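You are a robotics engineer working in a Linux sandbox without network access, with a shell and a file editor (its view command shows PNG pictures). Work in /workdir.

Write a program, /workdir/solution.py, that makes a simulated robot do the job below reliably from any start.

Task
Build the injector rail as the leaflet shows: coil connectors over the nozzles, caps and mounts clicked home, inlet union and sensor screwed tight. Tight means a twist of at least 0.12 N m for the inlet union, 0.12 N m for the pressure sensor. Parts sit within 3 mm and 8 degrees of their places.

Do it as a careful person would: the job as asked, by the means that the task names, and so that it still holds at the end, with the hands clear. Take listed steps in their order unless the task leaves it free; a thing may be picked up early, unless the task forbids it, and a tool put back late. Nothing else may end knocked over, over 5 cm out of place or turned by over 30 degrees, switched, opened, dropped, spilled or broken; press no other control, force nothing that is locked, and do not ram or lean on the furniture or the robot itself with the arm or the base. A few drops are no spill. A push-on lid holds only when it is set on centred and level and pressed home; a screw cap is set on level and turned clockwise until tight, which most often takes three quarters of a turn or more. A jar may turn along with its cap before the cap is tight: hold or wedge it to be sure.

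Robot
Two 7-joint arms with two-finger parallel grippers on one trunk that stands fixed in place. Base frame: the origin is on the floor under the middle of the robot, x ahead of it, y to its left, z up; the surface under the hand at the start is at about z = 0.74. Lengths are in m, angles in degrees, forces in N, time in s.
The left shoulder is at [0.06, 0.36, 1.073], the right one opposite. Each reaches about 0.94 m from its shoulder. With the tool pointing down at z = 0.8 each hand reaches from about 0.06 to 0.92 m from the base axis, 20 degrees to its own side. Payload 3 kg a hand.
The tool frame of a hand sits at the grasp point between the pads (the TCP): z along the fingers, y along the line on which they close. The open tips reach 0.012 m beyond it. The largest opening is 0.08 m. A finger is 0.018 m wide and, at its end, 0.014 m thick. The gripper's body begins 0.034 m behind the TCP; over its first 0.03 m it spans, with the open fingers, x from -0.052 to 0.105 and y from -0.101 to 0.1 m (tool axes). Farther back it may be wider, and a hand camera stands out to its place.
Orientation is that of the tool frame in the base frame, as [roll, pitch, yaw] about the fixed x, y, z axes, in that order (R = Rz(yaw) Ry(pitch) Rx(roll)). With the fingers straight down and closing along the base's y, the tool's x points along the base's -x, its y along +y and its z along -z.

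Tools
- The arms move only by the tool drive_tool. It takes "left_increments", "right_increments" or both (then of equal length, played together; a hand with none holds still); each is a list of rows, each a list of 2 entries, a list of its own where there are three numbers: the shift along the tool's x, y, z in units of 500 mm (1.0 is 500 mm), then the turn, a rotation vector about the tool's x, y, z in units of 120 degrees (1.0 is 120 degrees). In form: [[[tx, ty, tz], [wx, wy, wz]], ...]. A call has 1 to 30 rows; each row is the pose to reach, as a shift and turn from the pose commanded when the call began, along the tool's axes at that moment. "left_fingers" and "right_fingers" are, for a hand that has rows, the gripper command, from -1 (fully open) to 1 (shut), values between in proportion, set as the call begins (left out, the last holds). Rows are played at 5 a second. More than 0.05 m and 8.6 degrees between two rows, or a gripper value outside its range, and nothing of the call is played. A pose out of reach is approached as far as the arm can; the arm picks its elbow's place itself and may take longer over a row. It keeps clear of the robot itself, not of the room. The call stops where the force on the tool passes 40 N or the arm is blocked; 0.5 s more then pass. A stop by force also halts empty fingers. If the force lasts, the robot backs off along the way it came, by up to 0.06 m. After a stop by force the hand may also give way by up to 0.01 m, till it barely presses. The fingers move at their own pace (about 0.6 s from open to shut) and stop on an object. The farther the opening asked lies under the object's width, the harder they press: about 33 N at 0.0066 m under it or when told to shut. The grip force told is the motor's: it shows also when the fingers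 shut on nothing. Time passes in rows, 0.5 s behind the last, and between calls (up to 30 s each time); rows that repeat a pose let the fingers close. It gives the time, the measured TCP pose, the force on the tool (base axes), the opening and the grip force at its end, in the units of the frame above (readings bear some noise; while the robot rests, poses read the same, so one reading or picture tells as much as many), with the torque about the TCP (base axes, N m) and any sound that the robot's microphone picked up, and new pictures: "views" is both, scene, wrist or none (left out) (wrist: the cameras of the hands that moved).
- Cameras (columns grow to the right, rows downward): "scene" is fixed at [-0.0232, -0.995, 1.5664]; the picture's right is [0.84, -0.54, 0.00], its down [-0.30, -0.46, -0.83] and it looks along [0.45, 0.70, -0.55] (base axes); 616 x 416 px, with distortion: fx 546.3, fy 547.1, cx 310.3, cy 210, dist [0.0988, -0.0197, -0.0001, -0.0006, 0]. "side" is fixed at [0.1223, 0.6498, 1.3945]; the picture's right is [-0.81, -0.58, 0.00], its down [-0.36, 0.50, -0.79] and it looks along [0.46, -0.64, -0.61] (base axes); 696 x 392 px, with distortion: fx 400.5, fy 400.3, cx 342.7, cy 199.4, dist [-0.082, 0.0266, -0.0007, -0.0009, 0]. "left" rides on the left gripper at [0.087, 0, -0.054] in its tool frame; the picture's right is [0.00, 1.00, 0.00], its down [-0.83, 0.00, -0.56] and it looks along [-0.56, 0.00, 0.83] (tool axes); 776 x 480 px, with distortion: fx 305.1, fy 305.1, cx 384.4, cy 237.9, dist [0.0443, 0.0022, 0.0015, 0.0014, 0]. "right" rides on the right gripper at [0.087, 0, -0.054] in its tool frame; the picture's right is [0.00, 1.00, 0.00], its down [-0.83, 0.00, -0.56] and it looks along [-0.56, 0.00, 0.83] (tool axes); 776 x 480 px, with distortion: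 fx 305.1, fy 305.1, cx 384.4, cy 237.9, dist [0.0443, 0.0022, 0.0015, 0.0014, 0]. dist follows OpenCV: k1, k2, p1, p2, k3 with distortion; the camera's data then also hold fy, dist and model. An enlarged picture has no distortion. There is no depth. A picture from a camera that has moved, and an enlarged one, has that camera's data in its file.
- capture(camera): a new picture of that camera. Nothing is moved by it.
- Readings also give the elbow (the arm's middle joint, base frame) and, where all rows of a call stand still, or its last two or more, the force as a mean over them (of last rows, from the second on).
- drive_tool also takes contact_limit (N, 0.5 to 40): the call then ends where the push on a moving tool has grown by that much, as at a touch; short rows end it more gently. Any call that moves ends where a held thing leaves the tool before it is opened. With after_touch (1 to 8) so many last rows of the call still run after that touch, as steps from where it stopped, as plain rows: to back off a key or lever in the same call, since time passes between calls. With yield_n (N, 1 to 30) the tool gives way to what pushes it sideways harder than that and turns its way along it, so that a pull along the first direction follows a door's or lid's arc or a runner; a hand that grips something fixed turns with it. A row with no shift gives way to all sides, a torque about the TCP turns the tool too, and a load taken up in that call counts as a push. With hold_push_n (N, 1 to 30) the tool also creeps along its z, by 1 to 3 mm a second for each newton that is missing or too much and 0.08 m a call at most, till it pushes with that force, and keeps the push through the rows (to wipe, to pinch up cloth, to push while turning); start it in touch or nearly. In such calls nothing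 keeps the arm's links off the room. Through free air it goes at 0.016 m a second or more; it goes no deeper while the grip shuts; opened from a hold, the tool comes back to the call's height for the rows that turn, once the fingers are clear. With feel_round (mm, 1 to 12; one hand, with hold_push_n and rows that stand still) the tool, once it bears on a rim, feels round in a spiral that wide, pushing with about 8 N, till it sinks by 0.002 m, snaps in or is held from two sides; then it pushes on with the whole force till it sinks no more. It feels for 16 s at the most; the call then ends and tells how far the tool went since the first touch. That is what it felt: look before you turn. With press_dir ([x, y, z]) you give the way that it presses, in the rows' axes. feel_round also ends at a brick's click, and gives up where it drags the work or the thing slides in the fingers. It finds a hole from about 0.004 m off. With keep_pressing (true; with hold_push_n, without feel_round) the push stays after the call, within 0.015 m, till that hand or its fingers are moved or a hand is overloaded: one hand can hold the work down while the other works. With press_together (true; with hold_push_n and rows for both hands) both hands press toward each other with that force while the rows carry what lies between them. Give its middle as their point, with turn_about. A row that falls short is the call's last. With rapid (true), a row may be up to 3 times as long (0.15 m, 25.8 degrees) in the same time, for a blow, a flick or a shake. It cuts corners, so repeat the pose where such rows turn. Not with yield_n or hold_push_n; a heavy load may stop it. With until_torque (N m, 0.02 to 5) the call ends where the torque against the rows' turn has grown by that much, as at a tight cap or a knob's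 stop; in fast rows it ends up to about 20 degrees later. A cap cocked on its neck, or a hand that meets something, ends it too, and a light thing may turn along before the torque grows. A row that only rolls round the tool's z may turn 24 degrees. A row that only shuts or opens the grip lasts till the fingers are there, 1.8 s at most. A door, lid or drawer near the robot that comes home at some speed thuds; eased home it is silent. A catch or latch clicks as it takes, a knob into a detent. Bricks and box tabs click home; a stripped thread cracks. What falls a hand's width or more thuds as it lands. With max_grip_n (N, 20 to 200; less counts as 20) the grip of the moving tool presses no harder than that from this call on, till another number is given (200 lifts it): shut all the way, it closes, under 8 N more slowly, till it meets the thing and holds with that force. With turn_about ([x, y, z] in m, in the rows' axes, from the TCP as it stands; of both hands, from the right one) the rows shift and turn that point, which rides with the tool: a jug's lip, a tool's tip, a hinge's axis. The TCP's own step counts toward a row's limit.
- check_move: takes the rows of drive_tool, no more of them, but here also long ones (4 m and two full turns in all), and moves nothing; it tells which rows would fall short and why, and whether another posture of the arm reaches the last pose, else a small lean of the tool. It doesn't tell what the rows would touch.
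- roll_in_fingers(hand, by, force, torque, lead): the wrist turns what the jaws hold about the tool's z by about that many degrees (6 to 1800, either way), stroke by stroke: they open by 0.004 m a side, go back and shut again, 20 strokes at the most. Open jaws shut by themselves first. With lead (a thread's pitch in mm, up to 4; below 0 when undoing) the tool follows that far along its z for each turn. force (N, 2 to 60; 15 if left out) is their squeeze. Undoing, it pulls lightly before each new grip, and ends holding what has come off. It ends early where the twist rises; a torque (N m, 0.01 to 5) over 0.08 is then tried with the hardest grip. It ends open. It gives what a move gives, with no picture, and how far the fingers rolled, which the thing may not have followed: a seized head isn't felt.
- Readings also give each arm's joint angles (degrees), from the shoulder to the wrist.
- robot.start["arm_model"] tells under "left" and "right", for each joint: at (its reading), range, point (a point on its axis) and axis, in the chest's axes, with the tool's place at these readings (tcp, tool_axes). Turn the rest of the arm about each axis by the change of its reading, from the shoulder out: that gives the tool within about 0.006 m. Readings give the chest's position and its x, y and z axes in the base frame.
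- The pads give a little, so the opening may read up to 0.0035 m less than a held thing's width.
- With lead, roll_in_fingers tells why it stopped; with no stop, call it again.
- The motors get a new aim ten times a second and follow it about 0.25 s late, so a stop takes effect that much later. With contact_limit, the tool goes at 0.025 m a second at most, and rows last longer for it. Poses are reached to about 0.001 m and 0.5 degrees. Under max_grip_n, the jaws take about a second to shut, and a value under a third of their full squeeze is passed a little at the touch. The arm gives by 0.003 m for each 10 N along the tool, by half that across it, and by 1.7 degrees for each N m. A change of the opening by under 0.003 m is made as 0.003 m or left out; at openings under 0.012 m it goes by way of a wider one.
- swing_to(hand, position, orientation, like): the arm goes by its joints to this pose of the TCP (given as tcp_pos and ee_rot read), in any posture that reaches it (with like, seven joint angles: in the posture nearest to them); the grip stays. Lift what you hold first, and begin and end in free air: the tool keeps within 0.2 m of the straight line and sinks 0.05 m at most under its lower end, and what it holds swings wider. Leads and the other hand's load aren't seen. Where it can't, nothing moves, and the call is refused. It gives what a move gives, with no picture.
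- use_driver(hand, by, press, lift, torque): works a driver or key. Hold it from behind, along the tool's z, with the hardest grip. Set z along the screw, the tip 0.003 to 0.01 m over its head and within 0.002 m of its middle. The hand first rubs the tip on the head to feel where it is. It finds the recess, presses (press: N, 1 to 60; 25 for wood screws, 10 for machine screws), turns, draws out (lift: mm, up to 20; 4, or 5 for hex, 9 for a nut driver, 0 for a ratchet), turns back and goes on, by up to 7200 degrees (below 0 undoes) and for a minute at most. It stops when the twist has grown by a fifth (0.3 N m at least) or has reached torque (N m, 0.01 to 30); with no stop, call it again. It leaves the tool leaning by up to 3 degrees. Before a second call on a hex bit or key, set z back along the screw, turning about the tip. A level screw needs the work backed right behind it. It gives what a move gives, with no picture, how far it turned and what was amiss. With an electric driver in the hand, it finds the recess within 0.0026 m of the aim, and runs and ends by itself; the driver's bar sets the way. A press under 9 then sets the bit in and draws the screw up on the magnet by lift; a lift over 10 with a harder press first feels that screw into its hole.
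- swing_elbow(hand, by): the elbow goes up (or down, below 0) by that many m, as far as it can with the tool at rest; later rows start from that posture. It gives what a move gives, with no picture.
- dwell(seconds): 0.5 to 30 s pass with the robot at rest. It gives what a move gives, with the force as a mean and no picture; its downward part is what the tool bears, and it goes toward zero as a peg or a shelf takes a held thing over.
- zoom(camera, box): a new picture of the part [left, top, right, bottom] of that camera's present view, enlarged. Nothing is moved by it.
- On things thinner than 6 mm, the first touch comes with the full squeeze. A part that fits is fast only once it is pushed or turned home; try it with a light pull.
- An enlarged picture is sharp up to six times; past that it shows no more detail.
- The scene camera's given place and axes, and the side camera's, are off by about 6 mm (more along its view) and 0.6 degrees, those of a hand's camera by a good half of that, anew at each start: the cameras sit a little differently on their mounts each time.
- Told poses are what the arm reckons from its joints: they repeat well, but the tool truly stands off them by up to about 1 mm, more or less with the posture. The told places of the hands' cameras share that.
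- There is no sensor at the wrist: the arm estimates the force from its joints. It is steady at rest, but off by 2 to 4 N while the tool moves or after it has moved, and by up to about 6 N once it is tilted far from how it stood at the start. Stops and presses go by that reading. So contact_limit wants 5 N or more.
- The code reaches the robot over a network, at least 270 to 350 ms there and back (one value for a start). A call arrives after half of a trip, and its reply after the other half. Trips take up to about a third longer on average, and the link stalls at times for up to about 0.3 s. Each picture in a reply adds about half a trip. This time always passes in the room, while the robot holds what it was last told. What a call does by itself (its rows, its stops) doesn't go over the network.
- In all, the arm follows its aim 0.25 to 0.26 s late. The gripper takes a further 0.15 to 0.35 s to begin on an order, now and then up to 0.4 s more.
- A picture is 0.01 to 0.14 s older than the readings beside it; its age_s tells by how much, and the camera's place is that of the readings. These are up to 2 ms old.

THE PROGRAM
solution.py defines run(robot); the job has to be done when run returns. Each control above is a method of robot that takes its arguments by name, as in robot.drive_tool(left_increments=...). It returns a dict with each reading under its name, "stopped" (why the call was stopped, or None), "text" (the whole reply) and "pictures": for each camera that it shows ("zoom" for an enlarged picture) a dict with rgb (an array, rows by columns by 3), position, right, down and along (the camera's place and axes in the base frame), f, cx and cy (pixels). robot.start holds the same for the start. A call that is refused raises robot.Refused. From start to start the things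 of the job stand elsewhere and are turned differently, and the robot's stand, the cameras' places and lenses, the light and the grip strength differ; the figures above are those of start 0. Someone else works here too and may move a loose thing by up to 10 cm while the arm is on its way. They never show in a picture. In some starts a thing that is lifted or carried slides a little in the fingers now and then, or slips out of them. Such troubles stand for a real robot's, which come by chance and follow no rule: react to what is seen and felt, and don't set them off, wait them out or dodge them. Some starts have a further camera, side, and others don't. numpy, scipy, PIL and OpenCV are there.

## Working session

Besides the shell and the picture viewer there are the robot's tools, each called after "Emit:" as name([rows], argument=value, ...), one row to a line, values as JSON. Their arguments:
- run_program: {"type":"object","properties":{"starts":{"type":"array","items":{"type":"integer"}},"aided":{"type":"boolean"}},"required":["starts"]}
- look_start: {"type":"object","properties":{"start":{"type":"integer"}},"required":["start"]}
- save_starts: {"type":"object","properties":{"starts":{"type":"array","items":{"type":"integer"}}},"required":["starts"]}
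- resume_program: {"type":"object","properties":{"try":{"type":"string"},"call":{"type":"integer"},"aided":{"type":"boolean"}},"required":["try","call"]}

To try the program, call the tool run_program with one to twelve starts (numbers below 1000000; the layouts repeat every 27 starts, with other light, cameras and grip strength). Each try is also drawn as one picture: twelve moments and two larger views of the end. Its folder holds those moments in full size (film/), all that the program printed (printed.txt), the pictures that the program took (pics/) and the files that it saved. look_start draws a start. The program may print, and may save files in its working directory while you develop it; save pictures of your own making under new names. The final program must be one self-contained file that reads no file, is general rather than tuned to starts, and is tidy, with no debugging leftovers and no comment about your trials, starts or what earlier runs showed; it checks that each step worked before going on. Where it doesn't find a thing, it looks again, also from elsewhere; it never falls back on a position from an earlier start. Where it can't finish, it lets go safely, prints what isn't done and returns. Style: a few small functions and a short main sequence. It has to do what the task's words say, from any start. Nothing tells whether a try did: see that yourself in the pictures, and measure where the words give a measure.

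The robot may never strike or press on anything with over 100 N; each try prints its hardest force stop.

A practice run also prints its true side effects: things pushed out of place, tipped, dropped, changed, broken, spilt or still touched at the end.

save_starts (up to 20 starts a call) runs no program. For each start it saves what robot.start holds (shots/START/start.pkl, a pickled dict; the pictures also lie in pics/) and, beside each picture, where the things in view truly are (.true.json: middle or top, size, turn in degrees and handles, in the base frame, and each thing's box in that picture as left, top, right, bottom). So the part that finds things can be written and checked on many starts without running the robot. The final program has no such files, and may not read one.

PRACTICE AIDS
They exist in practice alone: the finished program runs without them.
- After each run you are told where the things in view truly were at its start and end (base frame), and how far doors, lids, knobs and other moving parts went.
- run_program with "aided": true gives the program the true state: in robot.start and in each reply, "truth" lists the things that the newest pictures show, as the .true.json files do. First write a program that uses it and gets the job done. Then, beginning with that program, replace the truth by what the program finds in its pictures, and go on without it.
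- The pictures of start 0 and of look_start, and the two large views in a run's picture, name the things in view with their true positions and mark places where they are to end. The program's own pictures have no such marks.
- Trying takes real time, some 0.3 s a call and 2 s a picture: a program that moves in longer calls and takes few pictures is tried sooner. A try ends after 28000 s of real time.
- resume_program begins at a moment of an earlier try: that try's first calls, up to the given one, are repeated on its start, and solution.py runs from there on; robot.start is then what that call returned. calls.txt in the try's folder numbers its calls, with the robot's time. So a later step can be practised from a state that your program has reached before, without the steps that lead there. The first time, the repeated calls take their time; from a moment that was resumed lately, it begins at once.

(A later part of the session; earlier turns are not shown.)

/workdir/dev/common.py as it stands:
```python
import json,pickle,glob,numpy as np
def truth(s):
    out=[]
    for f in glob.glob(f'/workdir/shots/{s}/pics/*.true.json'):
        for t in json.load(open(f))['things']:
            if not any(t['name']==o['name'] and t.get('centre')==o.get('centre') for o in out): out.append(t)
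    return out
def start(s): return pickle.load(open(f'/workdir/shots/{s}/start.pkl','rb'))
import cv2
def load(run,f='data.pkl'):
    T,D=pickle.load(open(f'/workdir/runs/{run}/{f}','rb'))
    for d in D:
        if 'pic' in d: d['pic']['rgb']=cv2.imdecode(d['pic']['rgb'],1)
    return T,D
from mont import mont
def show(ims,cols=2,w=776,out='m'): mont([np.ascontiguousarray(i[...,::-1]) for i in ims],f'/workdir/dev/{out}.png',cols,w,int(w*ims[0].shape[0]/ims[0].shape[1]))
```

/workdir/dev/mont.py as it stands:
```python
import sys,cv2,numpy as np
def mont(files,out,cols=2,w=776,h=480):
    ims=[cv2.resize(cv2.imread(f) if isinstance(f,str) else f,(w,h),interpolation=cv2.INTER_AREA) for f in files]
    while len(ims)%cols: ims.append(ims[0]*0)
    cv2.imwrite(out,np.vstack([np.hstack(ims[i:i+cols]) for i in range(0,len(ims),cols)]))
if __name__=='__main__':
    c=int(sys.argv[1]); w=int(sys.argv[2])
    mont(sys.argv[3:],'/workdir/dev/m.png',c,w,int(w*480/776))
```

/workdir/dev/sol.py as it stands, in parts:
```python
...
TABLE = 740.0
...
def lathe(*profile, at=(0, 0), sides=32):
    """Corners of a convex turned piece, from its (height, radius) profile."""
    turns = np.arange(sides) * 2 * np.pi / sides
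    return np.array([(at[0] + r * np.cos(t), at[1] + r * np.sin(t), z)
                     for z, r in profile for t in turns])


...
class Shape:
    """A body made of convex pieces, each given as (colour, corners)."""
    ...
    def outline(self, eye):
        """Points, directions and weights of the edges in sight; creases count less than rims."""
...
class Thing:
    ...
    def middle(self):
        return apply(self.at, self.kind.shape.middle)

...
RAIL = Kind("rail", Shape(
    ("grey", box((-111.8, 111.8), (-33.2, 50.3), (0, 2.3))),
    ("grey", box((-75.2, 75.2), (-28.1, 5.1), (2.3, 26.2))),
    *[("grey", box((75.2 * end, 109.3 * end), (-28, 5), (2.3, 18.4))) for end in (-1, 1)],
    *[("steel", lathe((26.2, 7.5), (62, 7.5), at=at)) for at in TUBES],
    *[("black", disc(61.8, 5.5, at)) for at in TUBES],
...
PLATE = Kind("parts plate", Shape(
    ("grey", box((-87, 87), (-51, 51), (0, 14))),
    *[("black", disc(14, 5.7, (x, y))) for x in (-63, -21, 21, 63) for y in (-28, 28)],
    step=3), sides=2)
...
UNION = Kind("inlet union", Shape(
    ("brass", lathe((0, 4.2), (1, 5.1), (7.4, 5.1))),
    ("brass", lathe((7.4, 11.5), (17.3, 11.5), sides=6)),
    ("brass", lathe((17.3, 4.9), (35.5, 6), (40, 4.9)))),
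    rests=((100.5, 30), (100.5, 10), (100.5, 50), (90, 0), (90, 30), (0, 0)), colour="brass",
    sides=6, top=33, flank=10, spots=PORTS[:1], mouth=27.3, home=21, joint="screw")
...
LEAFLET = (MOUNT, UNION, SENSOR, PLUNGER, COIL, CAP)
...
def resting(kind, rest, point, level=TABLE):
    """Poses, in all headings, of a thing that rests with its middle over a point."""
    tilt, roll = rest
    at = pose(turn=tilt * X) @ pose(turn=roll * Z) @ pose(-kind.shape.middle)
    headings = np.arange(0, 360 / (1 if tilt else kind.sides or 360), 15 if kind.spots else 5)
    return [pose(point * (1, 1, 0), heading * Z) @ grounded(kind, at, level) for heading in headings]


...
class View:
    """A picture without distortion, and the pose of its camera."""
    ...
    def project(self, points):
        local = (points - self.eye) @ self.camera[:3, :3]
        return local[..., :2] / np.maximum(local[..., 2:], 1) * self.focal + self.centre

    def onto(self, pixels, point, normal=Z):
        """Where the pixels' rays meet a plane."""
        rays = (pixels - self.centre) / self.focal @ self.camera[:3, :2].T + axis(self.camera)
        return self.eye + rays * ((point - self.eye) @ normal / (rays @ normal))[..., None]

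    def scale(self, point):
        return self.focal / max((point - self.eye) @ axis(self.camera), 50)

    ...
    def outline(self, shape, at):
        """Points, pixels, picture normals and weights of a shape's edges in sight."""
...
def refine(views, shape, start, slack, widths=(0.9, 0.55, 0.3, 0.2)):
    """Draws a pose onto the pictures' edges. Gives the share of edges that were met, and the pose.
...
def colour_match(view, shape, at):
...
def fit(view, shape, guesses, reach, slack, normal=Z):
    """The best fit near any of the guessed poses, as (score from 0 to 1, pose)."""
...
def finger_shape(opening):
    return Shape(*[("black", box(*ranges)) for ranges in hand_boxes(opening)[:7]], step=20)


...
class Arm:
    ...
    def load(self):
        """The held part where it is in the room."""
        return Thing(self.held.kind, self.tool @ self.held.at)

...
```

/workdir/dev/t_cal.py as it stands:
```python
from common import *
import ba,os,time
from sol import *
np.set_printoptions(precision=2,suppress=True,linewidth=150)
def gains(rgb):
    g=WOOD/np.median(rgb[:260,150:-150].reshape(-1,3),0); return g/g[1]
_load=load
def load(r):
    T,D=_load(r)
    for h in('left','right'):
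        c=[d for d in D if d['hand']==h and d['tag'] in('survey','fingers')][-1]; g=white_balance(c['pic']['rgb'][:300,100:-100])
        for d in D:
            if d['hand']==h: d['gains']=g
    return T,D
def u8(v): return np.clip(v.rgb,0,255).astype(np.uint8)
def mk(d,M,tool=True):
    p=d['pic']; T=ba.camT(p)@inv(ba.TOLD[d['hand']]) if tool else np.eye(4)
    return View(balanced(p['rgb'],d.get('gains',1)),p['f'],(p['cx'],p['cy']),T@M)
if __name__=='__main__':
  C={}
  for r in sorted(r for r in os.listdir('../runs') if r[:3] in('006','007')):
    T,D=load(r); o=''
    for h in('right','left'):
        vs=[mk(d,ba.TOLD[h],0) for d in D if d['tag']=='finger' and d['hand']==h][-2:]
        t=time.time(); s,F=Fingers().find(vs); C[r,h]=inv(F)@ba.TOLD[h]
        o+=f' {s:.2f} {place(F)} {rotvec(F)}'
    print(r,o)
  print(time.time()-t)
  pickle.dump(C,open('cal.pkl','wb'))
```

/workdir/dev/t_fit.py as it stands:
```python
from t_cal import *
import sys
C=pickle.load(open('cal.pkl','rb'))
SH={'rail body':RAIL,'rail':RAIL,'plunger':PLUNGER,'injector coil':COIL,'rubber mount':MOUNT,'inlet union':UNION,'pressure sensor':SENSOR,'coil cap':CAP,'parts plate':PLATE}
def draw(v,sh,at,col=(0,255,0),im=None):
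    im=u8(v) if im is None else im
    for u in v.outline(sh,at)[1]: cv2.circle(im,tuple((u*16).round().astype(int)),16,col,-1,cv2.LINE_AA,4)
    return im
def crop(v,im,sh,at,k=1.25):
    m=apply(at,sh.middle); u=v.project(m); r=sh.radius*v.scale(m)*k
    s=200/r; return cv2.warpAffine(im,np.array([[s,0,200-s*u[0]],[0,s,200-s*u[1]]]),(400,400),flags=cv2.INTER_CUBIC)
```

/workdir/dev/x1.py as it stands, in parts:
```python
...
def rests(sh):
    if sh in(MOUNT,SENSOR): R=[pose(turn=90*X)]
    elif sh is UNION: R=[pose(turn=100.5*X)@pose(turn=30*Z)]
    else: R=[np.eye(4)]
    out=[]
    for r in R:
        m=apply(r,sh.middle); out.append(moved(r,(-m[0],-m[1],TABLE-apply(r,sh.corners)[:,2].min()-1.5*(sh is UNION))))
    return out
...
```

Emit:
run_program(starts=[0,1,4], aided=true)

```text
start 0: the program ran to its end; ended at 133 s after 65 calls; force stops 0; side effects: none; picture: runs/014_start0/film.png
truly, at the start (base frame, m): rail body middle [0.608, -0.02, 0.771], turned -92.0 degrees; plunger middle [0.4, -0.248, 0.757], turned 163.0 degrees; injector coil middle [0.708, 0.144, 0.754], turned -87.0 degrees; plunger middle [0.694, 0.011, 0.757], turned 56.0 degrees; injector coil middle [0.604, 0.277, 0.754], turned 137.0 degrees; plunger middle [0.496, -0.176, 0.757], turned -101.0 degrees; injector coil middle [0.474, 0.093, 0.754], turned -145.0 degrees; plunger middle [0.742, -0.058, 0.757], turned 126.0 degrees; injector coil middle [0.455, 0.368, 0.754], turned -171.0 degrees; rubber mount middle [0.566, -0.413, 0.75], turned -110.0 degrees; rubber mount middle [0.742, -0.102, 0.75], turned 34.0 degrees; inlet union middle [0.774, -0.223, 0.749], turned -34.0 degrees; pressure sensor middle [0.731, -0.298, 0.751], turned 66.0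 degrees; coil cap middle [0.621, 0.341, 0.748], turned 110.0 degrees; coil cap middle [0.529, 0.17, 0.748], turned -32.0 degrees; coil cap middle [0.548, 0.374, 0.748], turned -34.0 degrees
truly, at the end (base frame, m): rail body middle [0.608, -0.02, 0.771], turned -92.0 degrees; plunger middle [0.4, -0.248, 0.757], turned 163.0 degrees; injector coil middle [0.708, 0.144, 0.754], turned -87.0 degrees; plunger middle [0.694, 0.011, 0.757], turned 56.0 degrees; injector coil middle [0.604, 0.277, 0.754], turned 137.0 degrees; plunger middle [0.496, -0.176, 0.757], turned -101.0 degrees; injector coil middle [0.474, 0.093, 0.754], turned -145.0 degrees; plunger middle [0.742, -0.058, 0.757], turned 126.0 degrees; injector coil middle [0.455, 0.368, 0.754], turned -171.0 degrees; rubber mount middle [0.566, -0.413, 0.75], turned -110.0 degrees; rubber mount middle [0.742, -0.102, 0.75], turned 34.0 degrees; inlet union middle [0.774, -0.223, 0.749], turned -34.0 degrees; pressure sensor middle [0.731, -0.298, 0.751], turned 66.0 degrees; coil cap middle [0.621, 0.341, 0.748], turned 110.0 degrees; coil cap middle [0.529, 0.17, 0.748], turned -32.0 degrees; coil cap middle [0.548, 0.374, 0.748], turned -34.0 degrees
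] t0 h-91'] table 316 -398 606 [866 866 866 880 878 858 838 824 998 998]
[41 93s] SCAN left [640.1 476.3 229.9] y0 p-0
[43 93s]   identify [598.1 301.8  12. ] -> coil@[602.9 276.8  14.1] t0 h136 [(0.71, 'coil'), (0.58, 'coil')]
[44 93s]   identify [707.2 177.4  12. ] -> None [(0.39, 'coil'), (0.37, 'coil')]
[45 93s]   identify [690.  167.8  12. ] -> coil@[706.8 144.3  13.9] t0 h-83 [(0.73, 'coil'), (0.55, 'coil')]
[46 93s]   identify [617.2 305.7  12. ] -> None [(0.37, 'plunger'), (0.35, 'rubber mount')]
[46 93s]   missing ['rubber mount', 'inlet union', 'pressure sensor'] large ['parts plate@[ 623.4 -284.4    7.5] t0 h90', 'rail@[607.5 -20.9  31.3] t0 h-91'] table 316 -398 606 [866 866 866 880 878 858 836 824 998 998]
[52 113s] SCAN right [640.2 -89.4 230.1] y0 p-0
[54 113s]   identify [ 728.3 -292.9   12. ] -> pressure sensor@[ 731.4 -297.5   11.7] t90 h156 [(0.68, 'pressure sensor'), (0.42, 'plunger')]
[55 113s]   identify [ 770.5 -206.7   12. ] -> inlet union@[ 773.1 -222.2   10.5] t100 h-39 [(0.56, 'inlet union'), (0.53, 'inlet union')]
[55 113s]   missing ['rubber mount'] large ['parts plate@[ 623.4 -284.4    7.5] t0 h90', 'rail@[607.5 -20.9  31.3] t0 h-91'] table 316 -472 606 [866 866 864 864 878 872 852 830 824 998 998]
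[56 119s] SCAN right [ 640.8 -319.2  230. ] y0 p-0
[58 119s]   identify [ 565.5 -409.9   12. ] -> rubber mount@[ 566.2 -412.7    9.8] t90 h160 [(0.69, 'rubber mount'), (0.52, 'cap')]
[58 119s]   missing [] large ['parts plate@[ 623.4 -284.4    7.5] t0 h90', 'rail@[607.5 -20.9  31.3] t0 h-91'] table 316 -588 606 [866 866 866 866 864 878 876 854 834 824 998 998]
[59 124s] SCAN right [ 420.  -320.   229.7] y0 p-0
[61 124s]   identify [ 401.  -245.2   12. ] -> plunger@[ 400.  -247.9   17.1] t0 h0 [(0.71, 'plunger'), (0.34, 'plunger')]
[61 124s]   missing [] large ['parts plate@[ 623.4 -284.4    7.5] t0 h90', 'rail@[607.5 -20.9  31.3] t0 h-91'] table 316 -588 606 [866 866 866 866 864 878 876 854 834 824 998 998]
[62 128s] SCAN right [ 420.6 -458.   230.1] y-0 p-0
[63 128s]   missing [] large ['parts plate@[ 623.4 -284.4    7.5] t0 h90', 'rail@[607.5 -20.9  31.3] t0 h-91'] table 316 -588 606 [866 866 866 866 864 878 876 854 834 824 998 998]
[64 132s] SCAN right [ 639.5 -458.4  230.2] y0 p-0
[65 132s]   missing [] large ['parts plate@[ 623.4 -284.4    7.5] t0 h90', 'rail@[607.5 -20.9  31.3] t0 h-91'] table 316 -590 606 [866 866 866 866 864 878 876 856 834 824 998 998]
[65 132s] SURVEYED 22 missing [] real 188
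[65 132s] END real 188 cpu 72

start 1: the program ran to its end; ended at 131 s after 68 calls; force stops 0; side effects: none; picture: runs/014_start1/film.png
truly, at the start (base frame, m): rail body middle [0.548, -0.141, 0.771], turned -153.0 degrees; plunger middle [0.644, -0.26, 0.757], turned -15.0 degrees; injector coil middle [0.706, 0.22, 0.754], turned -138.0 degrees; plunger middle [0.434, -0.289, 0.757], turned 71.0 degrees; injector coil middle [0.772, -0.044, 0.754], turned -35.0 degrees; plunger middle [0.778, -0.287, 0.757], turned -43.0 degrees; injector coil middle [0.626, 0.264, 0.754], turned 146.0 degrees; plunger middle [0.56, -0.423, 0.757], turned -125.0 degrees; injector coil middle [0.705, 0.1, 0.754], turned -127.0 degrees; rubber mount middle [0.815, -0.172, 0.75], turned -133.0 degrees; rubber mount middle [0.471, -0.319, 0.75], turned -80.0 degrees; inlet union middle [0.821, -0.418, 0.749], turned 67.0 degrees; pressure sensor middle [0.713, -0.083, 0.751], turned -73.0 degrees; coil cap middle [0.762, 0.027, 0.748], turned -96.0 degrees; coil cap middle [0.559, 0.009, 0.748], turned 175.0 degrees; coil cap middle [0.499, 0.04, 0.748], turned 28.0 degrees
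truly, at the end (base frame, m): rail body middle [0.548, -0.141, 0.771], turned -153.0 degrees; plunger middle [0.644, -0.26, 0.757], turned -15.0 degrees; injector coil middle [0.706, 0.22, 0.754], turned -138.0 degrees; plunger middle [0.434, -0.289, 0.757], turned 71.0 degrees; injector coil middle [0.772, -0.044, 0.754], turned -35.0 degrees; plunger middle [0.778, -0.287, 0.757], turned -43.0 degrees; injector coil middle [0.626, 0.264, 0.754], turned 146.0 degrees; plunger middle [0.56, -0.423, 0.757], turned -125.0 degrees; injector coil middle [0.705, 0.1, 0.754], turned -127.0 degrees; rubber mount middle [0.815, -0.172, 0.75], turned -133.0 degrees; rubber mount middle [0.471, -0.319, 0.75], turned -80.0 degrees; inlet union middle [0.821, -0.418, 0.749], turned 67.0 degrees; pressure sensor middle [0.713, -0.083, 0.751], turned -73.0 degrees; coil cap middle [0.762, 0.027, 0.748], turned -96.0 degrees; coil cap middle [0.559, 0.009, 0.748], turned 175.0 degrees; coil cap middle [0.499, 0.04, 0.748], turned 28.0 degrees
12. ] -> plunger@[ 776.9 -286.1   16.9] t0 h-0 [(0.81, 'plunger'), (0.6, 'plunger')]
[50 94s]   identify [691.8 185.9  12. ] -> None [(0.43, 'coil'), (0.42, 'coil')]
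[51 94s]   identify [814.5 -26.8  12. ] -> None [(0.55, 'plunger'), (0.36, 'coil')]
[51 94s]   missing ['inlet union', 'plunger'] large ['parts plate@[ 627.2 -380.5    7.3] t0 h90', 'rail@[ 551.1 -139.7   31.2] t0 h-153'] table 310 -644 510 [998 902 902 862 862 862 836 852 874 896 998]
[52 108s] SCAN right [ 639.9 -320.7  230.4] y-0 p0
[54 108s]   identify [ 810.7 -406.4   12. ] -> inlet union@[ 820.5 -416.1   10.6] t101 h61 [(0.67, 'inlet union'), (0.59, 'inlet union')]
[55 108s]   identify [ 563.3 -423.7   12. ] -> plunger@[ 560.5 -422.4   17. ] t0 h-2 [(0.74, 'plunger'), (0.55, 'plunger')]
[56 108s]   identify [812.6 -72.8  12. ] -> None [(0.52, 'plunger'), (0.41, 'plunger')]
[57 108s]   identify [ 806.8 -387.2   12. ] -> None [(0.41, 'plunger'), (0.34, 'plunger')]
[57 108s]   missing [] large ['parts plate@[ 627.2 -380.5    7.3] t0 h90', 'rail@[ 551.1 -139.7   31.2] t0 h-153'] table 310 -684 510 [864 864 862 862 866 866 836 842 862 886 998 998]
[58 118s] SCAN right [ 420.1 -320.3  229.7] y-0 p0
[60 118s]   identify [ 558.  -404.5   12. ] -> plunger@[ 560.3 -421.5   17.1] t0 h-0 [(0.71, 'plunger'), (0.65, 'plunger')]
[61 118s]   identify [ 560.  -440.9   12. ] -> plunger@[ 584.  -457.2    5. ] t90 h-31 [(0.63, 'plunger'), (0.6, 'plunger')]
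[61 118s]   missing [] large ['parts plate@[ 627.2 -380.5    7.3] t0 h90', 'rail@[ 551.1 -139.7   31.2] t0 h-153'] table 310 -684 510 [864 864 862 862 866 866 836 842 862 886 998 998]
[62 123s] SCAN right [ 419.7 -550.8  230.4] y-0 p-0
[64 123s]   identify [ 560.  -442.8   12. ] -> plunger@[ 559.7 -422.    17.2] t0 h-0 [(0.78, 'plunger'), (0.58, 'plunger')]
[64 123s]   missing [] large ['parts plate@[ 627.2 -380.5    7.3] t0 h90', 'rail@[ 551.1 -139.7   31.2] t0 h-153'] table 310 -686 510 [864 864 862 862 866 866 836 842 862 886 998 998]
[65 128s] SCAN right [ 640.2 -549.6  229.6] y-0 p-0
[67 128s]   identify [ 569.1 -440.8   12. ] -> plunger@[ 577.9 -455.8    5. ] t90 h0 [(0.57, 'plunger'), (0.38, 'plunger')]
[68 128s]   identify [ 804.9 -394.8   12. ] -> None [(0.45, 'plunger'), (0.39, 'inlet union')]
[68 128s]   missing [] large ['parts plate@[ 627.2 -380.5    7.3] t0 h90', 'rail@[ 551.1 -139.7   31.2] t0 h-153'] table 310 -686 510 [864 864 862 862 866 866 836 842 862 886 998 998]
[68 128s] SURVEYED 19 missing [] real 186
[68 128s] END real 186 cpu 72

start 4: the program ran to its end; ended at 94 s after 45 calls; force stops 0; side effects: none; picture: runs/014_start4/film.png
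truly, at the start (base frame, m): rail body middle [0.793, 0.102, 0.771], turned -88.0 degrees; plunger middle [0.451, -0.07, 0.757], turned -76.0 degrees; injector coil middle [0.677, 0.179, 0.754], turned 171.0 degrees; plunger middle [0.525, -0.267, 0.757], turned -79.0 degrees; injector coil middle [0.697, 0.473, 0.754], turned -178.0 degrees; plunger middle [0.749, -0.272, 0.757], turned 125.0 degrees; injector coil middle [0.604, 0.56, 0.754], turned -19.0 degrees; plunger middle [0.632, 0.128, 0.757], turned -93.0 degrees; injector coil middle [0.586, 0.189, 0.754], turned 104.0 degrees; rubber mount middle [0.577, -0.078, 0.75], turned -70.0 degrees; rubber mount middle [0.535, 0.018, 0.75], turned -7.0 degrees; inlet union middle [0.63, 0.027, 0.749], turned 106.0 degrees; pressure sensor middle [0.692, 0.091, 0.751], turned -174.0 degrees; coil cap middle [0.786, 0.39, 0.748], turned -154.0 degrees; coil cap middle [0.647, 0.407, 0.748], turned 68.0 degrees; coil cap middle [0.845, 0.372, 0.748], turned 90.0 degrees
truly, at the end (base frame, m): rail body middle [0.793, 0.102, 0.771], turned -88.0 degrees; plunger middle [0.451, -0.07, 0.757], turned -76.0 degrees; injector coil middle [0.677, 0.179, 0.754], turned 171.0 degrees; plunger middle [0.525, -0.267, 0.757], turned -79.0 degrees; injector coil middle [0.697, 0.473, 0.754], turned -178.0 degrees; plunger middle [0.749, -0.272, 0.757], turned 125.0 degrees; injector coil middle [0.604, 0.56, 0.754], turned -19.0 degrees; plunger middle [0.632, 0.128, 0.757], turned -93.0 degrees; injector coil middle [0.586, 0.189, 0.754], turned 104.0 degrees; rubber mount middle [0.577, -0.078, 0.75], turned -70.0 degrees; rubber mount middle [0.535, 0.018, 0.75], turned -7.0 degrees; inlet union middle [0.63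, 0.027, 0.749], turned 106.0 degrees; pressure sensor middle [0.692, 0.091, 0.751], turned -174.0 degrees; coil cap middle [0.786, 0.39, 0.748], turned -154.0 degrees; coil cap middle [0.647, 0.407, 0.748], turned 68.0 degrees; coil cap middle [0.845, 0.372, 0.748], turned 90.0 degrees
'] large ['parts plate@[ 673.1 -133.8    7.4] t0 h90', 'rail@[791.7 100.9  31.6] t0 h-89'] table 328 -432 628 [914 914 912 912 912 912 910 904 888 884]
[21 54s] SCAN left [639.8 319.1 230.3] y-0 p-0
[23 54s]   identify [701.5 477.   12. ] -> coil@[697.3 473.   13.9] t0 h-178 [(0.63, 'coil'), (0.56, 'coil')]
[24 54s]   identify [607.7 576.6  12. ] -> coil@[604.3 560.3  14. ] t0 h-19 [(0.66, 'coil'), (0.61, 'coil')]
[25 54s]   identify [839.3 371.7  12. ] -> cap@[844.7 371.9   8.2] t0 h-1 [(0.77, 'cap'), (0.66, 'cap')]
[26 54s]   identify [626.8  50.1  12. ] -> inlet union@[629.   29.5  10.7] t101 h99 [(0.69, 'inlet union'), (0.62, 'inlet union')]
[27 54s]   identify [688.1 113.2  12. ] -> pressure sensor@[691.6  91.8  11.7] t90 h-84 [(0.68, 'pressure sensor'), (0.42, 'plunger')]
[28 54s]   identify [741.7 164.9  12. ] -> None [(0.45, 'plunger'), (0.39, 'plunger')]
[28 54s]   missing ['plunger'] large ['parts plate@[ 673.1 -133.8    7.4] t0 h90', 'rail@[791.7 100.9  31.6] t0 h-89'] table 328 -432 704 [914 914 914 914 914 914 910 902 890 886 942]
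[29 71s] SCAN left [420.3 319.9 229.8] y-0 p-0
[30 71s]   missing ['plunger'] large ['parts plate@[ 673.1 -133.8    7.4] t0 h90', 'rail@[791.7 100.9  31.6] t0 h-89'] table 328 -432 754 [914 914 914 914 914 914 910 902 890 886 942 998]
[31 74s] SCAN left [420.8 550.2 230.2] y-0 p-0
[33 74s]   identify [680.6 494.5  12. ] -> coil@[696.8 472.8  14. ] t0 h-178 [(0.67, 'coil'), (0.51, 'coil')]
[33 74s]   missing ['plunger'] large ['parts plate@[ 673.1 -133.8    7.4] t0 h90', 'rail@[791.7 100.9  31.6] t0 h-89'] table 328 -432 756 [914 914 914 914 914 914 910 902 890 884 998 998]
[34 80s] SCAN left [640.6 549.7 230.3] y-0 p-0
[36 80s]   identify [692.  500.3  12. ] -> None [(0.46, 'plunger'), (0.42, 'rubber mount')]
[36 80s]   missing ['plunger'] large ['parts plate@[ 673.1 -133.8    7.4] t0 h90', 'rail@[791.7 100.9  31.6] t0 h-89'] table 328 -432 758 [914 914 914 914 914 914 910 902 890 884 998 998]
[42 91s] SCAN right [640.1 -89.4 229.8] y-0 p-0
[44 91s]   identify [ 745.5 -266.1   12. ] -> plunger@[ 749.3 -270.6   17.2] t0 h-1 [(0.77, 'plunger'), (0.61, 'plunger')]
[45 91s]   identify [682.3  69.1  12. ] -> None [(0.38, 'plunger'), (0.36, 'pressure sensor')]
[45 91s]   missing ['plunger'] large ['parts plate@[ 673.1 -133.8    7.4] t0 h90', 'rail@[791.7 100.9  31.6] t0 h-89'] table 328 -434 758 [914 914 914 914 914 914 910 902 890 884 998 998]
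[45 91s] SURVEYED 17 missing ['plunger'] real 133
[45 91s] END real 133 cpu 51
```

```bash
cd /workdir/dev && cat > vv.py <<'E'
"vv.py cols width files... : show saved views with fitted outlines"
import sys,pickle,glob
from sol import *
from common import show
np.set_printoptions(precision=2,suppress=True,linewidth=170)
KN={k.name:k for k in (RAIL,PLATE,*LEAFLET)}
def lv(f):
    d=pickle.load(open(f,'rb')); v=View(np.float32(cv2.imdecode(d['jpg'],1)),d['focal'],d['centre'],d['camera'])
    v.screens=[(KN[s].shape if s in KN else finger_shape(s),at) for s,at in d['screens']]
    v.items=[Thing(KN[k],at) for k,at in d['items']]; v.truth=d['truth']; v.name=f
    return v
def u8(v): return np.clip(v.rgb,0,255).astype(np.uint8)
def draw(v,t,im=None,col=(0,255,0)):
    im=u8(v) if im is None else im
    for u in v.outline(t.kind.shape,t.at)[1]: cv2.circle(im,tuple((u*16).round().astype(int)),18,col,-1,cv2.LINE_AA,4)
    return im
def label(im,s): cv2.putText(im,s,(5,28),0,0.9,(255,255,0),2); return im
if __name__=='__main__':
    ims=[]
    for f in sys.argv[3:]:
        v=lv(f); ims.append(label(draw(v,v.items[0]) if v.items else u8(v),f.split('start')[-1][:-4]))
    show(ims,int(sys.argv[1]),int(sys.argv[2]))
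E
python vv.py 7 280 ../runs/014_start0/v*.pkl; grep -v missing ../runs/014_start4/printed.txt | cut -c1-200 | head -30; ls ../runs/014_start4/pics | tr '\n' ' '
```

```text
[6 8s] SCAN left [419.9  89.7 230.2] y-0 p0
[8 8s]   identify [594.4 193.4  12. ] -> coil@[586.2 188.8  14.4] t0 h103 [(0.64, 'coil'), (0.62, 'coil')]
[9 8s]   identify [665.3 174.3  12. ] -> coil@[677.2 178.9  14.2] t0 h170 [(0.66, 'coil'), (0.55, 'coil')]
[10 8s]   identify [680.6  91.9  12. ] -> pressure sensor@[692.2  91.1  11.7] t90 h-84 [(0.72, 'pressure sensor'), (0.42, 'rubber mount')]
[11 8s]   identify [531.3  21.1  12. ] -> rubber mount@[534.8  18.6   9.9] t90 h-97 [(0.67, 'rubber mount'), (0.48, 'plunger')]
[12 8s]   identify [573.4 -76.5  12. ] -> rubber mount@[577.3 -77.2   9.8] t90 h-159 [(0.65, 'rubber mount'), (0.5, 'plunger')]
[13 8s]   identify [613.6  30.7  12. ] -> inlet union@[628.8  27.6  10.3] t101 h99 [(0.69, 'inlet union'), (0.61, 'inlet union')]
[14 8s]   identify [625.1 128.3  12. ] -> plunger@[632.3 127.9  17.2] t0 h-0 [(0.76, 'plunger'), (0.55, 'plunger')]
[15 8s]   identify [454.7 -74.6  12. ] -> plunger@[450.9 -68.8  17.1] t0 h-1 [(0.78, 'plunger'), (0.52, 'plunger')]
[16 47s] SCAN left [640.1  89.8 229.7] y-0 p-0
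[18 47s]   identify [734.  287.2  12. ] -> cap@[739.  292.6   8.2] t0 h1 [(0.66, 'cap'), (0.55, 'cap')]
[19 47s]   identify [644.1 400.2  12. ] -> cap@[646.6 406.6   8.4] t0 h1 [(0.61, 'cap'), (0.46, 'cap')]
[20 47s]   identify [772.3 369.5  12. ] -> cap@[785.2 389.2   8.4] t0 h-2 [(0.64, 'cap'), (0.47, 'cap')]
[21 54s] SCAN left [639.8 319.1 230.3] y-0 p-0
[23 54s]   identify [701.5 477.   12. ] -> coil@[697.3 473.   13.9] t0 h-178 [(0.63, 'coil'), (0.56, 'coil')]
[24 54s]   identify [607.7 576.6  12. ] -> coil@[604.3 560.3  14. ] t0 h-19 [(0.66, 'coil'), (0.61, 'coil')]
[25 54s]   identify [839.3 371.7  12. ] -> cap@[844.7 371.9   8.2] t0 h-1 [(0.77, 'cap'), (0.66, 'cap')]
[26 54s]   identify [626.8  50.1  12. ] -> inlet union@[629.   29.5  10.7] t101 h99 [(0.69, 'inlet union'), (0.62, 'inlet union')]
[27 54s]   identify [688.1 113.2  12. ] -> pressure sensor@[691.6  91.8  11.7] t90 h-84 [(0.68, 'pressure sensor'), (0.42, 'plunger')]
[28 54s]   identify [741.7 164.9  12. ] -> None [(0.45, 'plunger'), (0.39, 'plunger')]
[29 71s] SCAN left [420.3 319.9 229.8] y-0 p-0
[31 74s] SCAN left [420.8 550.2 230.2] y-0 p-0
[33 74s]   identify [680.6 494.5  12. ] -> coil@[696.8 472.8  14. ] t0 h-178 [(0.67, 'coil'), (0.51, 'coil')]
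[34 80s] SCAN left [640.6 549.7 230.3] y-0 p-0
[36 80s]   identify [692.  500.3  12. ] -> None [(0.46, 'plunger'), (0.42, 'rubber mount')]
[42 91s] SCAN right [640.1 -89.4 229.8] y-0 p-0
[44 91s]   identify [ 745.5 -266.1   12. ] -> plunger@[ 749.3 -270.6   17.2] t0 h-1 [(0.77, 'plunger'), (0.61, 'plunger')]
[45 91s]   identify [682.3  69.1  12. ] -> None [(0.38, 'plunger'), (0.36, 'pressure sensor')]
[45 91s] END real 133 cpu 51
000_left.json 000_left.png 000_right.json 000_right.png 000_scene.json 000_scene.png 000_side.json 000_side.png 003_zoom.json 003_zoom.png 005_zoom.json 005_zoom.png 006_zoom.json 006_zoom.png 008_zoom.json 008_zoom.png 009_zoom.json 009_zoom.png 011_zoom.json 011_zoom.png 012_zoom.json 012_zoom.png 014_zoom.json 014_zoom.png 015_zoom.json 015_zoom.png 016_zoom.json 016_zoom.png 017_zoom.json 017_zoom.png 019_zoom.json 019_zoom.png 021_zoom.json 021_zoom.png 022_zoom.json 022_zoom.png 024_zoom.json 024_zoom.png 025_zoom.json 025_zoom.png 028_zoom.json 028_zoom.png 029_zoom.json 029_zoom.png 030_zoom.json 030_zoom.png 031_zoom.json 031_zoom.png 033_zoom.json 033_zoom.png 034_zoom.json 034_zoom.png 035_zoom.json 035_zoom.png 038_zoom.json 038_zoom.png 040_zoom.json 040_zoom.png 041_zoom.json 041_zoom.png 044_zoom.json 044_zoom.png 045_zoom.json 045_zoom.png 049_zoom.json 049_zoom.png 050_zoom.json 050_zoom.png 051_zoom.json 051_zoom.png 053_zoom.json 053_zoom.png 054_zoom.json 054_zoom.png 056_zoom.json 056_zoom.png 
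```

View /workdir/dev/m.png

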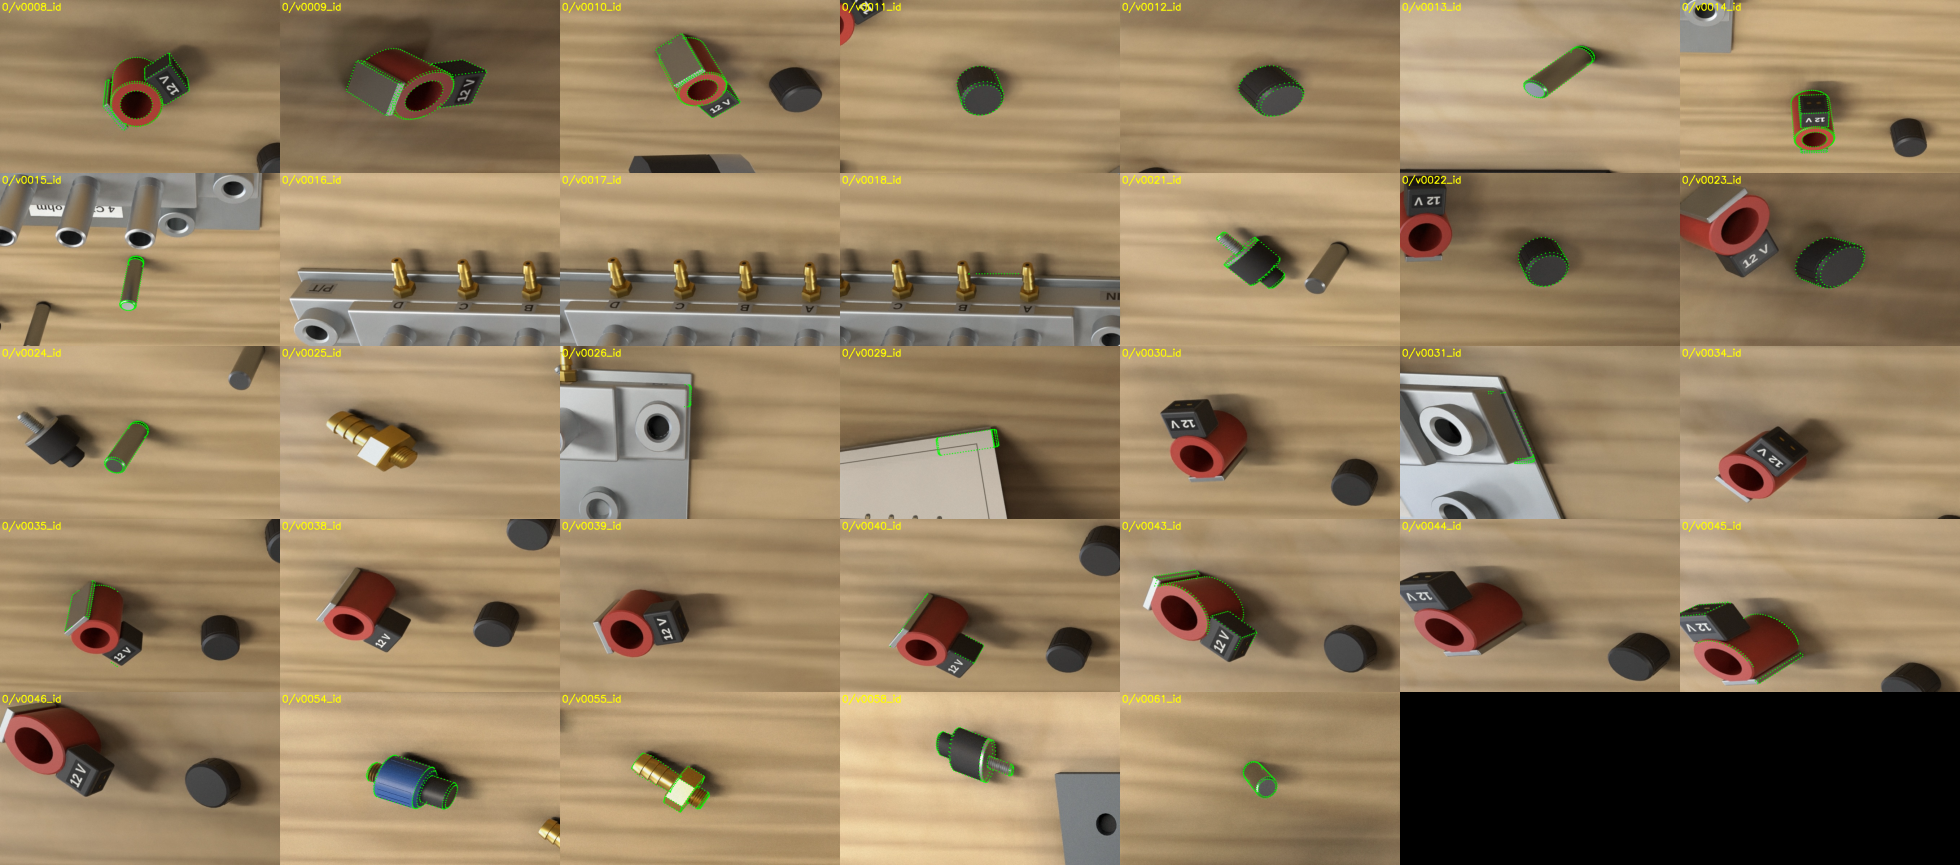

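```bash
cd /workdir/dev && cat > t8.py <<'E'
from vv import *
ims=[]
for f in ['0/v0025','0/v0055','1/v0054','4/v0013']:
    v=lv(f'../runs/014_start{f}_id.pkl'); v.screens=[]
    p=v.onto(v.size/2,(TABLE+10)*Z)
    R=[]
    for rest in UNION.rests[:3]:
        s,at=fit(v,UNION.shape,resting(UNION,rest,p),20,(2,2,.8,4,4,6)); R.append((s,at))
        print(f,rest,round(s,2),round(colour_match(v,UNION.shape,at),2),Thing(UNION,at).middle)
    t=Thing(UNION,max(R,key=lambda r:r[0])[1]); u=v.project(t.middle); k=240/(24*v.scale(t.middle))
    M=np.array([[k,0,240-k*u[0]],[0,k,240-k*u[1]]])
    ims+=[cv2.warpAffine(i,M,(480,480),flags=cv2.INTER_CUBIC) for i in (u8(v),draw(v,t))]
show(ims,4,480)
E
OMP_NUM_THREADS=1 python t8.py
```

```text
0/v0025 (100.5, 30) 0.54 0.77 [ 772.78 -221.74  750.92]
0/v0025 (100.5, 10) 0.42 0.74 [ 770.79 -219.84  750.46]
0/v0025 (100.5, 50) 0.4 0.77 [ 774.95 -219.84  750.29]
0/v0055 (100.5, 30) 0.55 0.67 [ 773.01 -222.17  750.66]
0/v0055 (100.5, 10) 0.46 0.66 [ 772.73 -221.92  750.  ]
0/v0055 (100.5, 50) 0.52 0.7 [ 773.5  -222.45  749.97]
1/v0054 (100.5, 30) 0.66 0.87 [ 820.58 -416.14  750.55]
1/v0054 (100.5, 10) 0.5 0.88 [ 819.66 -415.61  750.11]
1/v0054 (100.5, 50) 0.53 0.85 [ 820.38 -416.04  750.15]
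4/v0013 (100.5, 30) 0.67 0.94 [628.78  27.57 750.38]
4/v0013 (100.5, 10) 0.55 0.92 [628.99  27.48 750.13]
4/v0013 (100.5, 50) 0.55 0.93 [628.98  27.54 750.1 ]
```

View /workdir/dev/m.png

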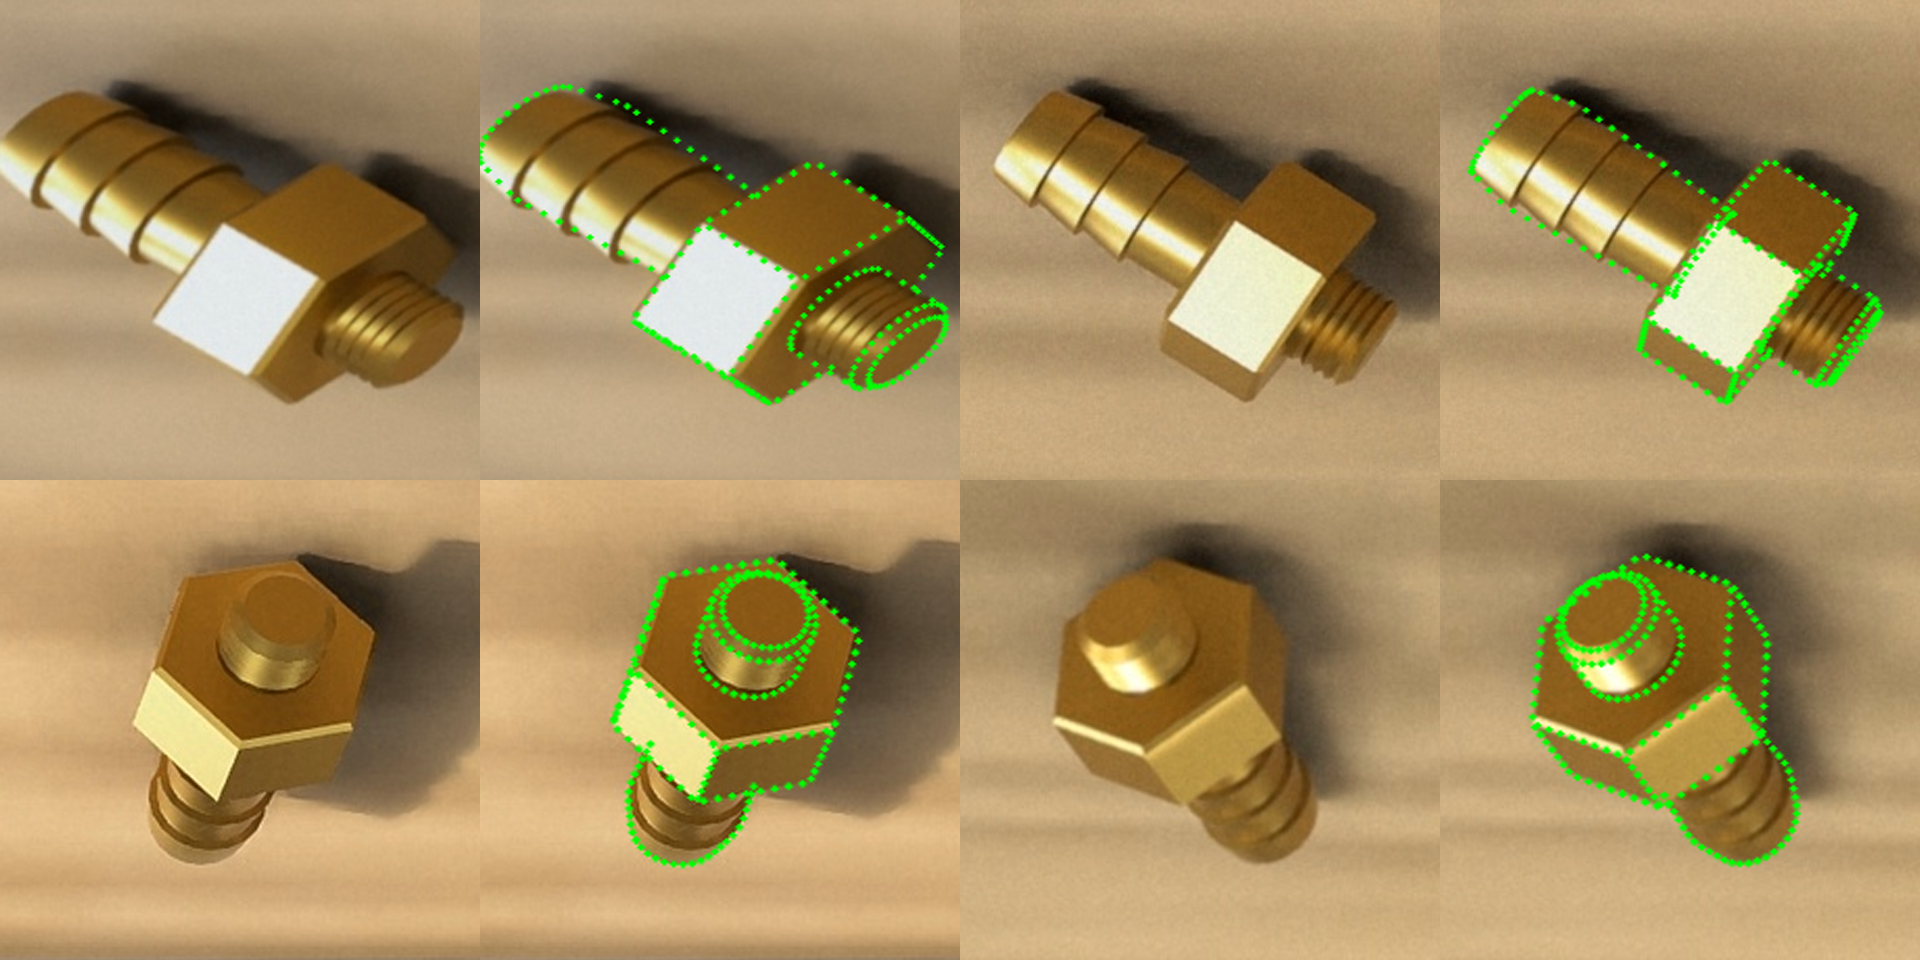

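```bash
cd /workdir/dev && cat > t9.py <<'E'
from t_fit import *
from vv import lv
V=[]
for f in ['0/v0025','0/v0055','1/v0054','4/v0013']:
    v=lv(f'../runs/014_start{f}_id.pkl'); v.screens=[]; V.append((v,v.onto(v.size/2,(TABLE+10)*Z)))
for r in sorted(r for r in os.listdir('../runs') if r[:3]=='007'):
    T,D=load(r)
    V+=[(mk(d,C[r,d['hand']]),np.array(d['thing']['centre'])*1000) for d in D if d['tag']=='inlet union']
A=[fit(v,UNION.shape,resting(UNION,UNION.rests[0],p),20,(2,2,.8,4,4,6))[1] for v,p in V]
def sh(p):
    r0,c0,r1,z1,rc,z2,R,z3,rs,b0,b1,b2,L,rb,rt=p
    return Shape(("brass",lathe((0,r0),(c0,r1),(z1,r1))),("brass",lathe((z1,rc),(z2,R),(z3,R),sides=6)),("brass",lathe((z3,rs),(b0,rs))),*[("brass",lathe((a,rb),(b,rt))) for a,b in((b0,b1),(b1,b2),(b2,L))])
def sc(S):
    R=[refine([v],S,at,(1,1,1,2,2,2),(0.35,0.2)) for (v,_),at in zip(V,A)]; return np.mean([r[0] for r in R]),R
p=np.array([4.2,1,5,7,10.7,7.8,11.5,17,4.8,24,29.3,34.6,40,6,4.8]); print(len(V),sc(UNION.shape)[0]); b,R=sc(sh(p)); print(b)
for st in(.4,.4,.2,.2,.1):
    for i in range(len(p)):
        if i==12: continue
        for d in(st,-st):
            q=p.copy(); q[i]+=d; s,R2=sc(sh(q))
            if s>b+1e-4: p,b,R=q,s,R2; break
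    A=[r[1] for r in R]; b,R=sc(sh(p)); print(round(b,3),p)
print(np.array([r[0] for r in R])); print(np.array([[Thing(UNION,a).tilt,Thing(UNION,a).middle[2]-TABLE] for a in A]).T)
E
OMP_NUM_THREADS=1 python t9.py
```

```text
15 0.536296496269671
0.42114049539364024
0.493 [ 3.8  1.   5.   6.6 11.1  8.2 11.5 16.6  5.2 24.4 29.7 34.6 40.   6.   4.8]
0.504 [ 4.2  0.6  5.   6.6 11.1  7.8 11.5 16.6  5.2 24.4 29.7 34.6 40.   6.   4.8]
0.53 [ 4.4  0.6  5.2  6.6 10.9  7.8 11.5 16.8  5.2 24.6 29.7 34.8 40.   6.   4.8]
0.534 [ 4.6  0.6  5.2  6.6 10.9  7.8 11.5 16.8  5.2 24.6 29.9 34.8 40.   6.   4.8]
0.544 [ 4.6  0.6  5.1  6.6 10.9  7.7 11.5 16.8  5.1 24.7 29.8 34.8 40.   6.   4.9]
[0.55 0.46 0.5  0.5  0.52 0.52 0.58 0.6  0.61 0.62 0.56 0.58 0.5  0.59 0.44]
[[100.88 101.05 100.32 100.78  97.7  100.7  101.19 101.41 101.32 101.2  101.16  99.36 103.74 101.11  98.69]
 [ 10.78  10.71  10.44  10.19   7.45  10.72   9.08   9.91   9.74   9.72   8.56   9.77   9.88  10.11  10.79]]
```

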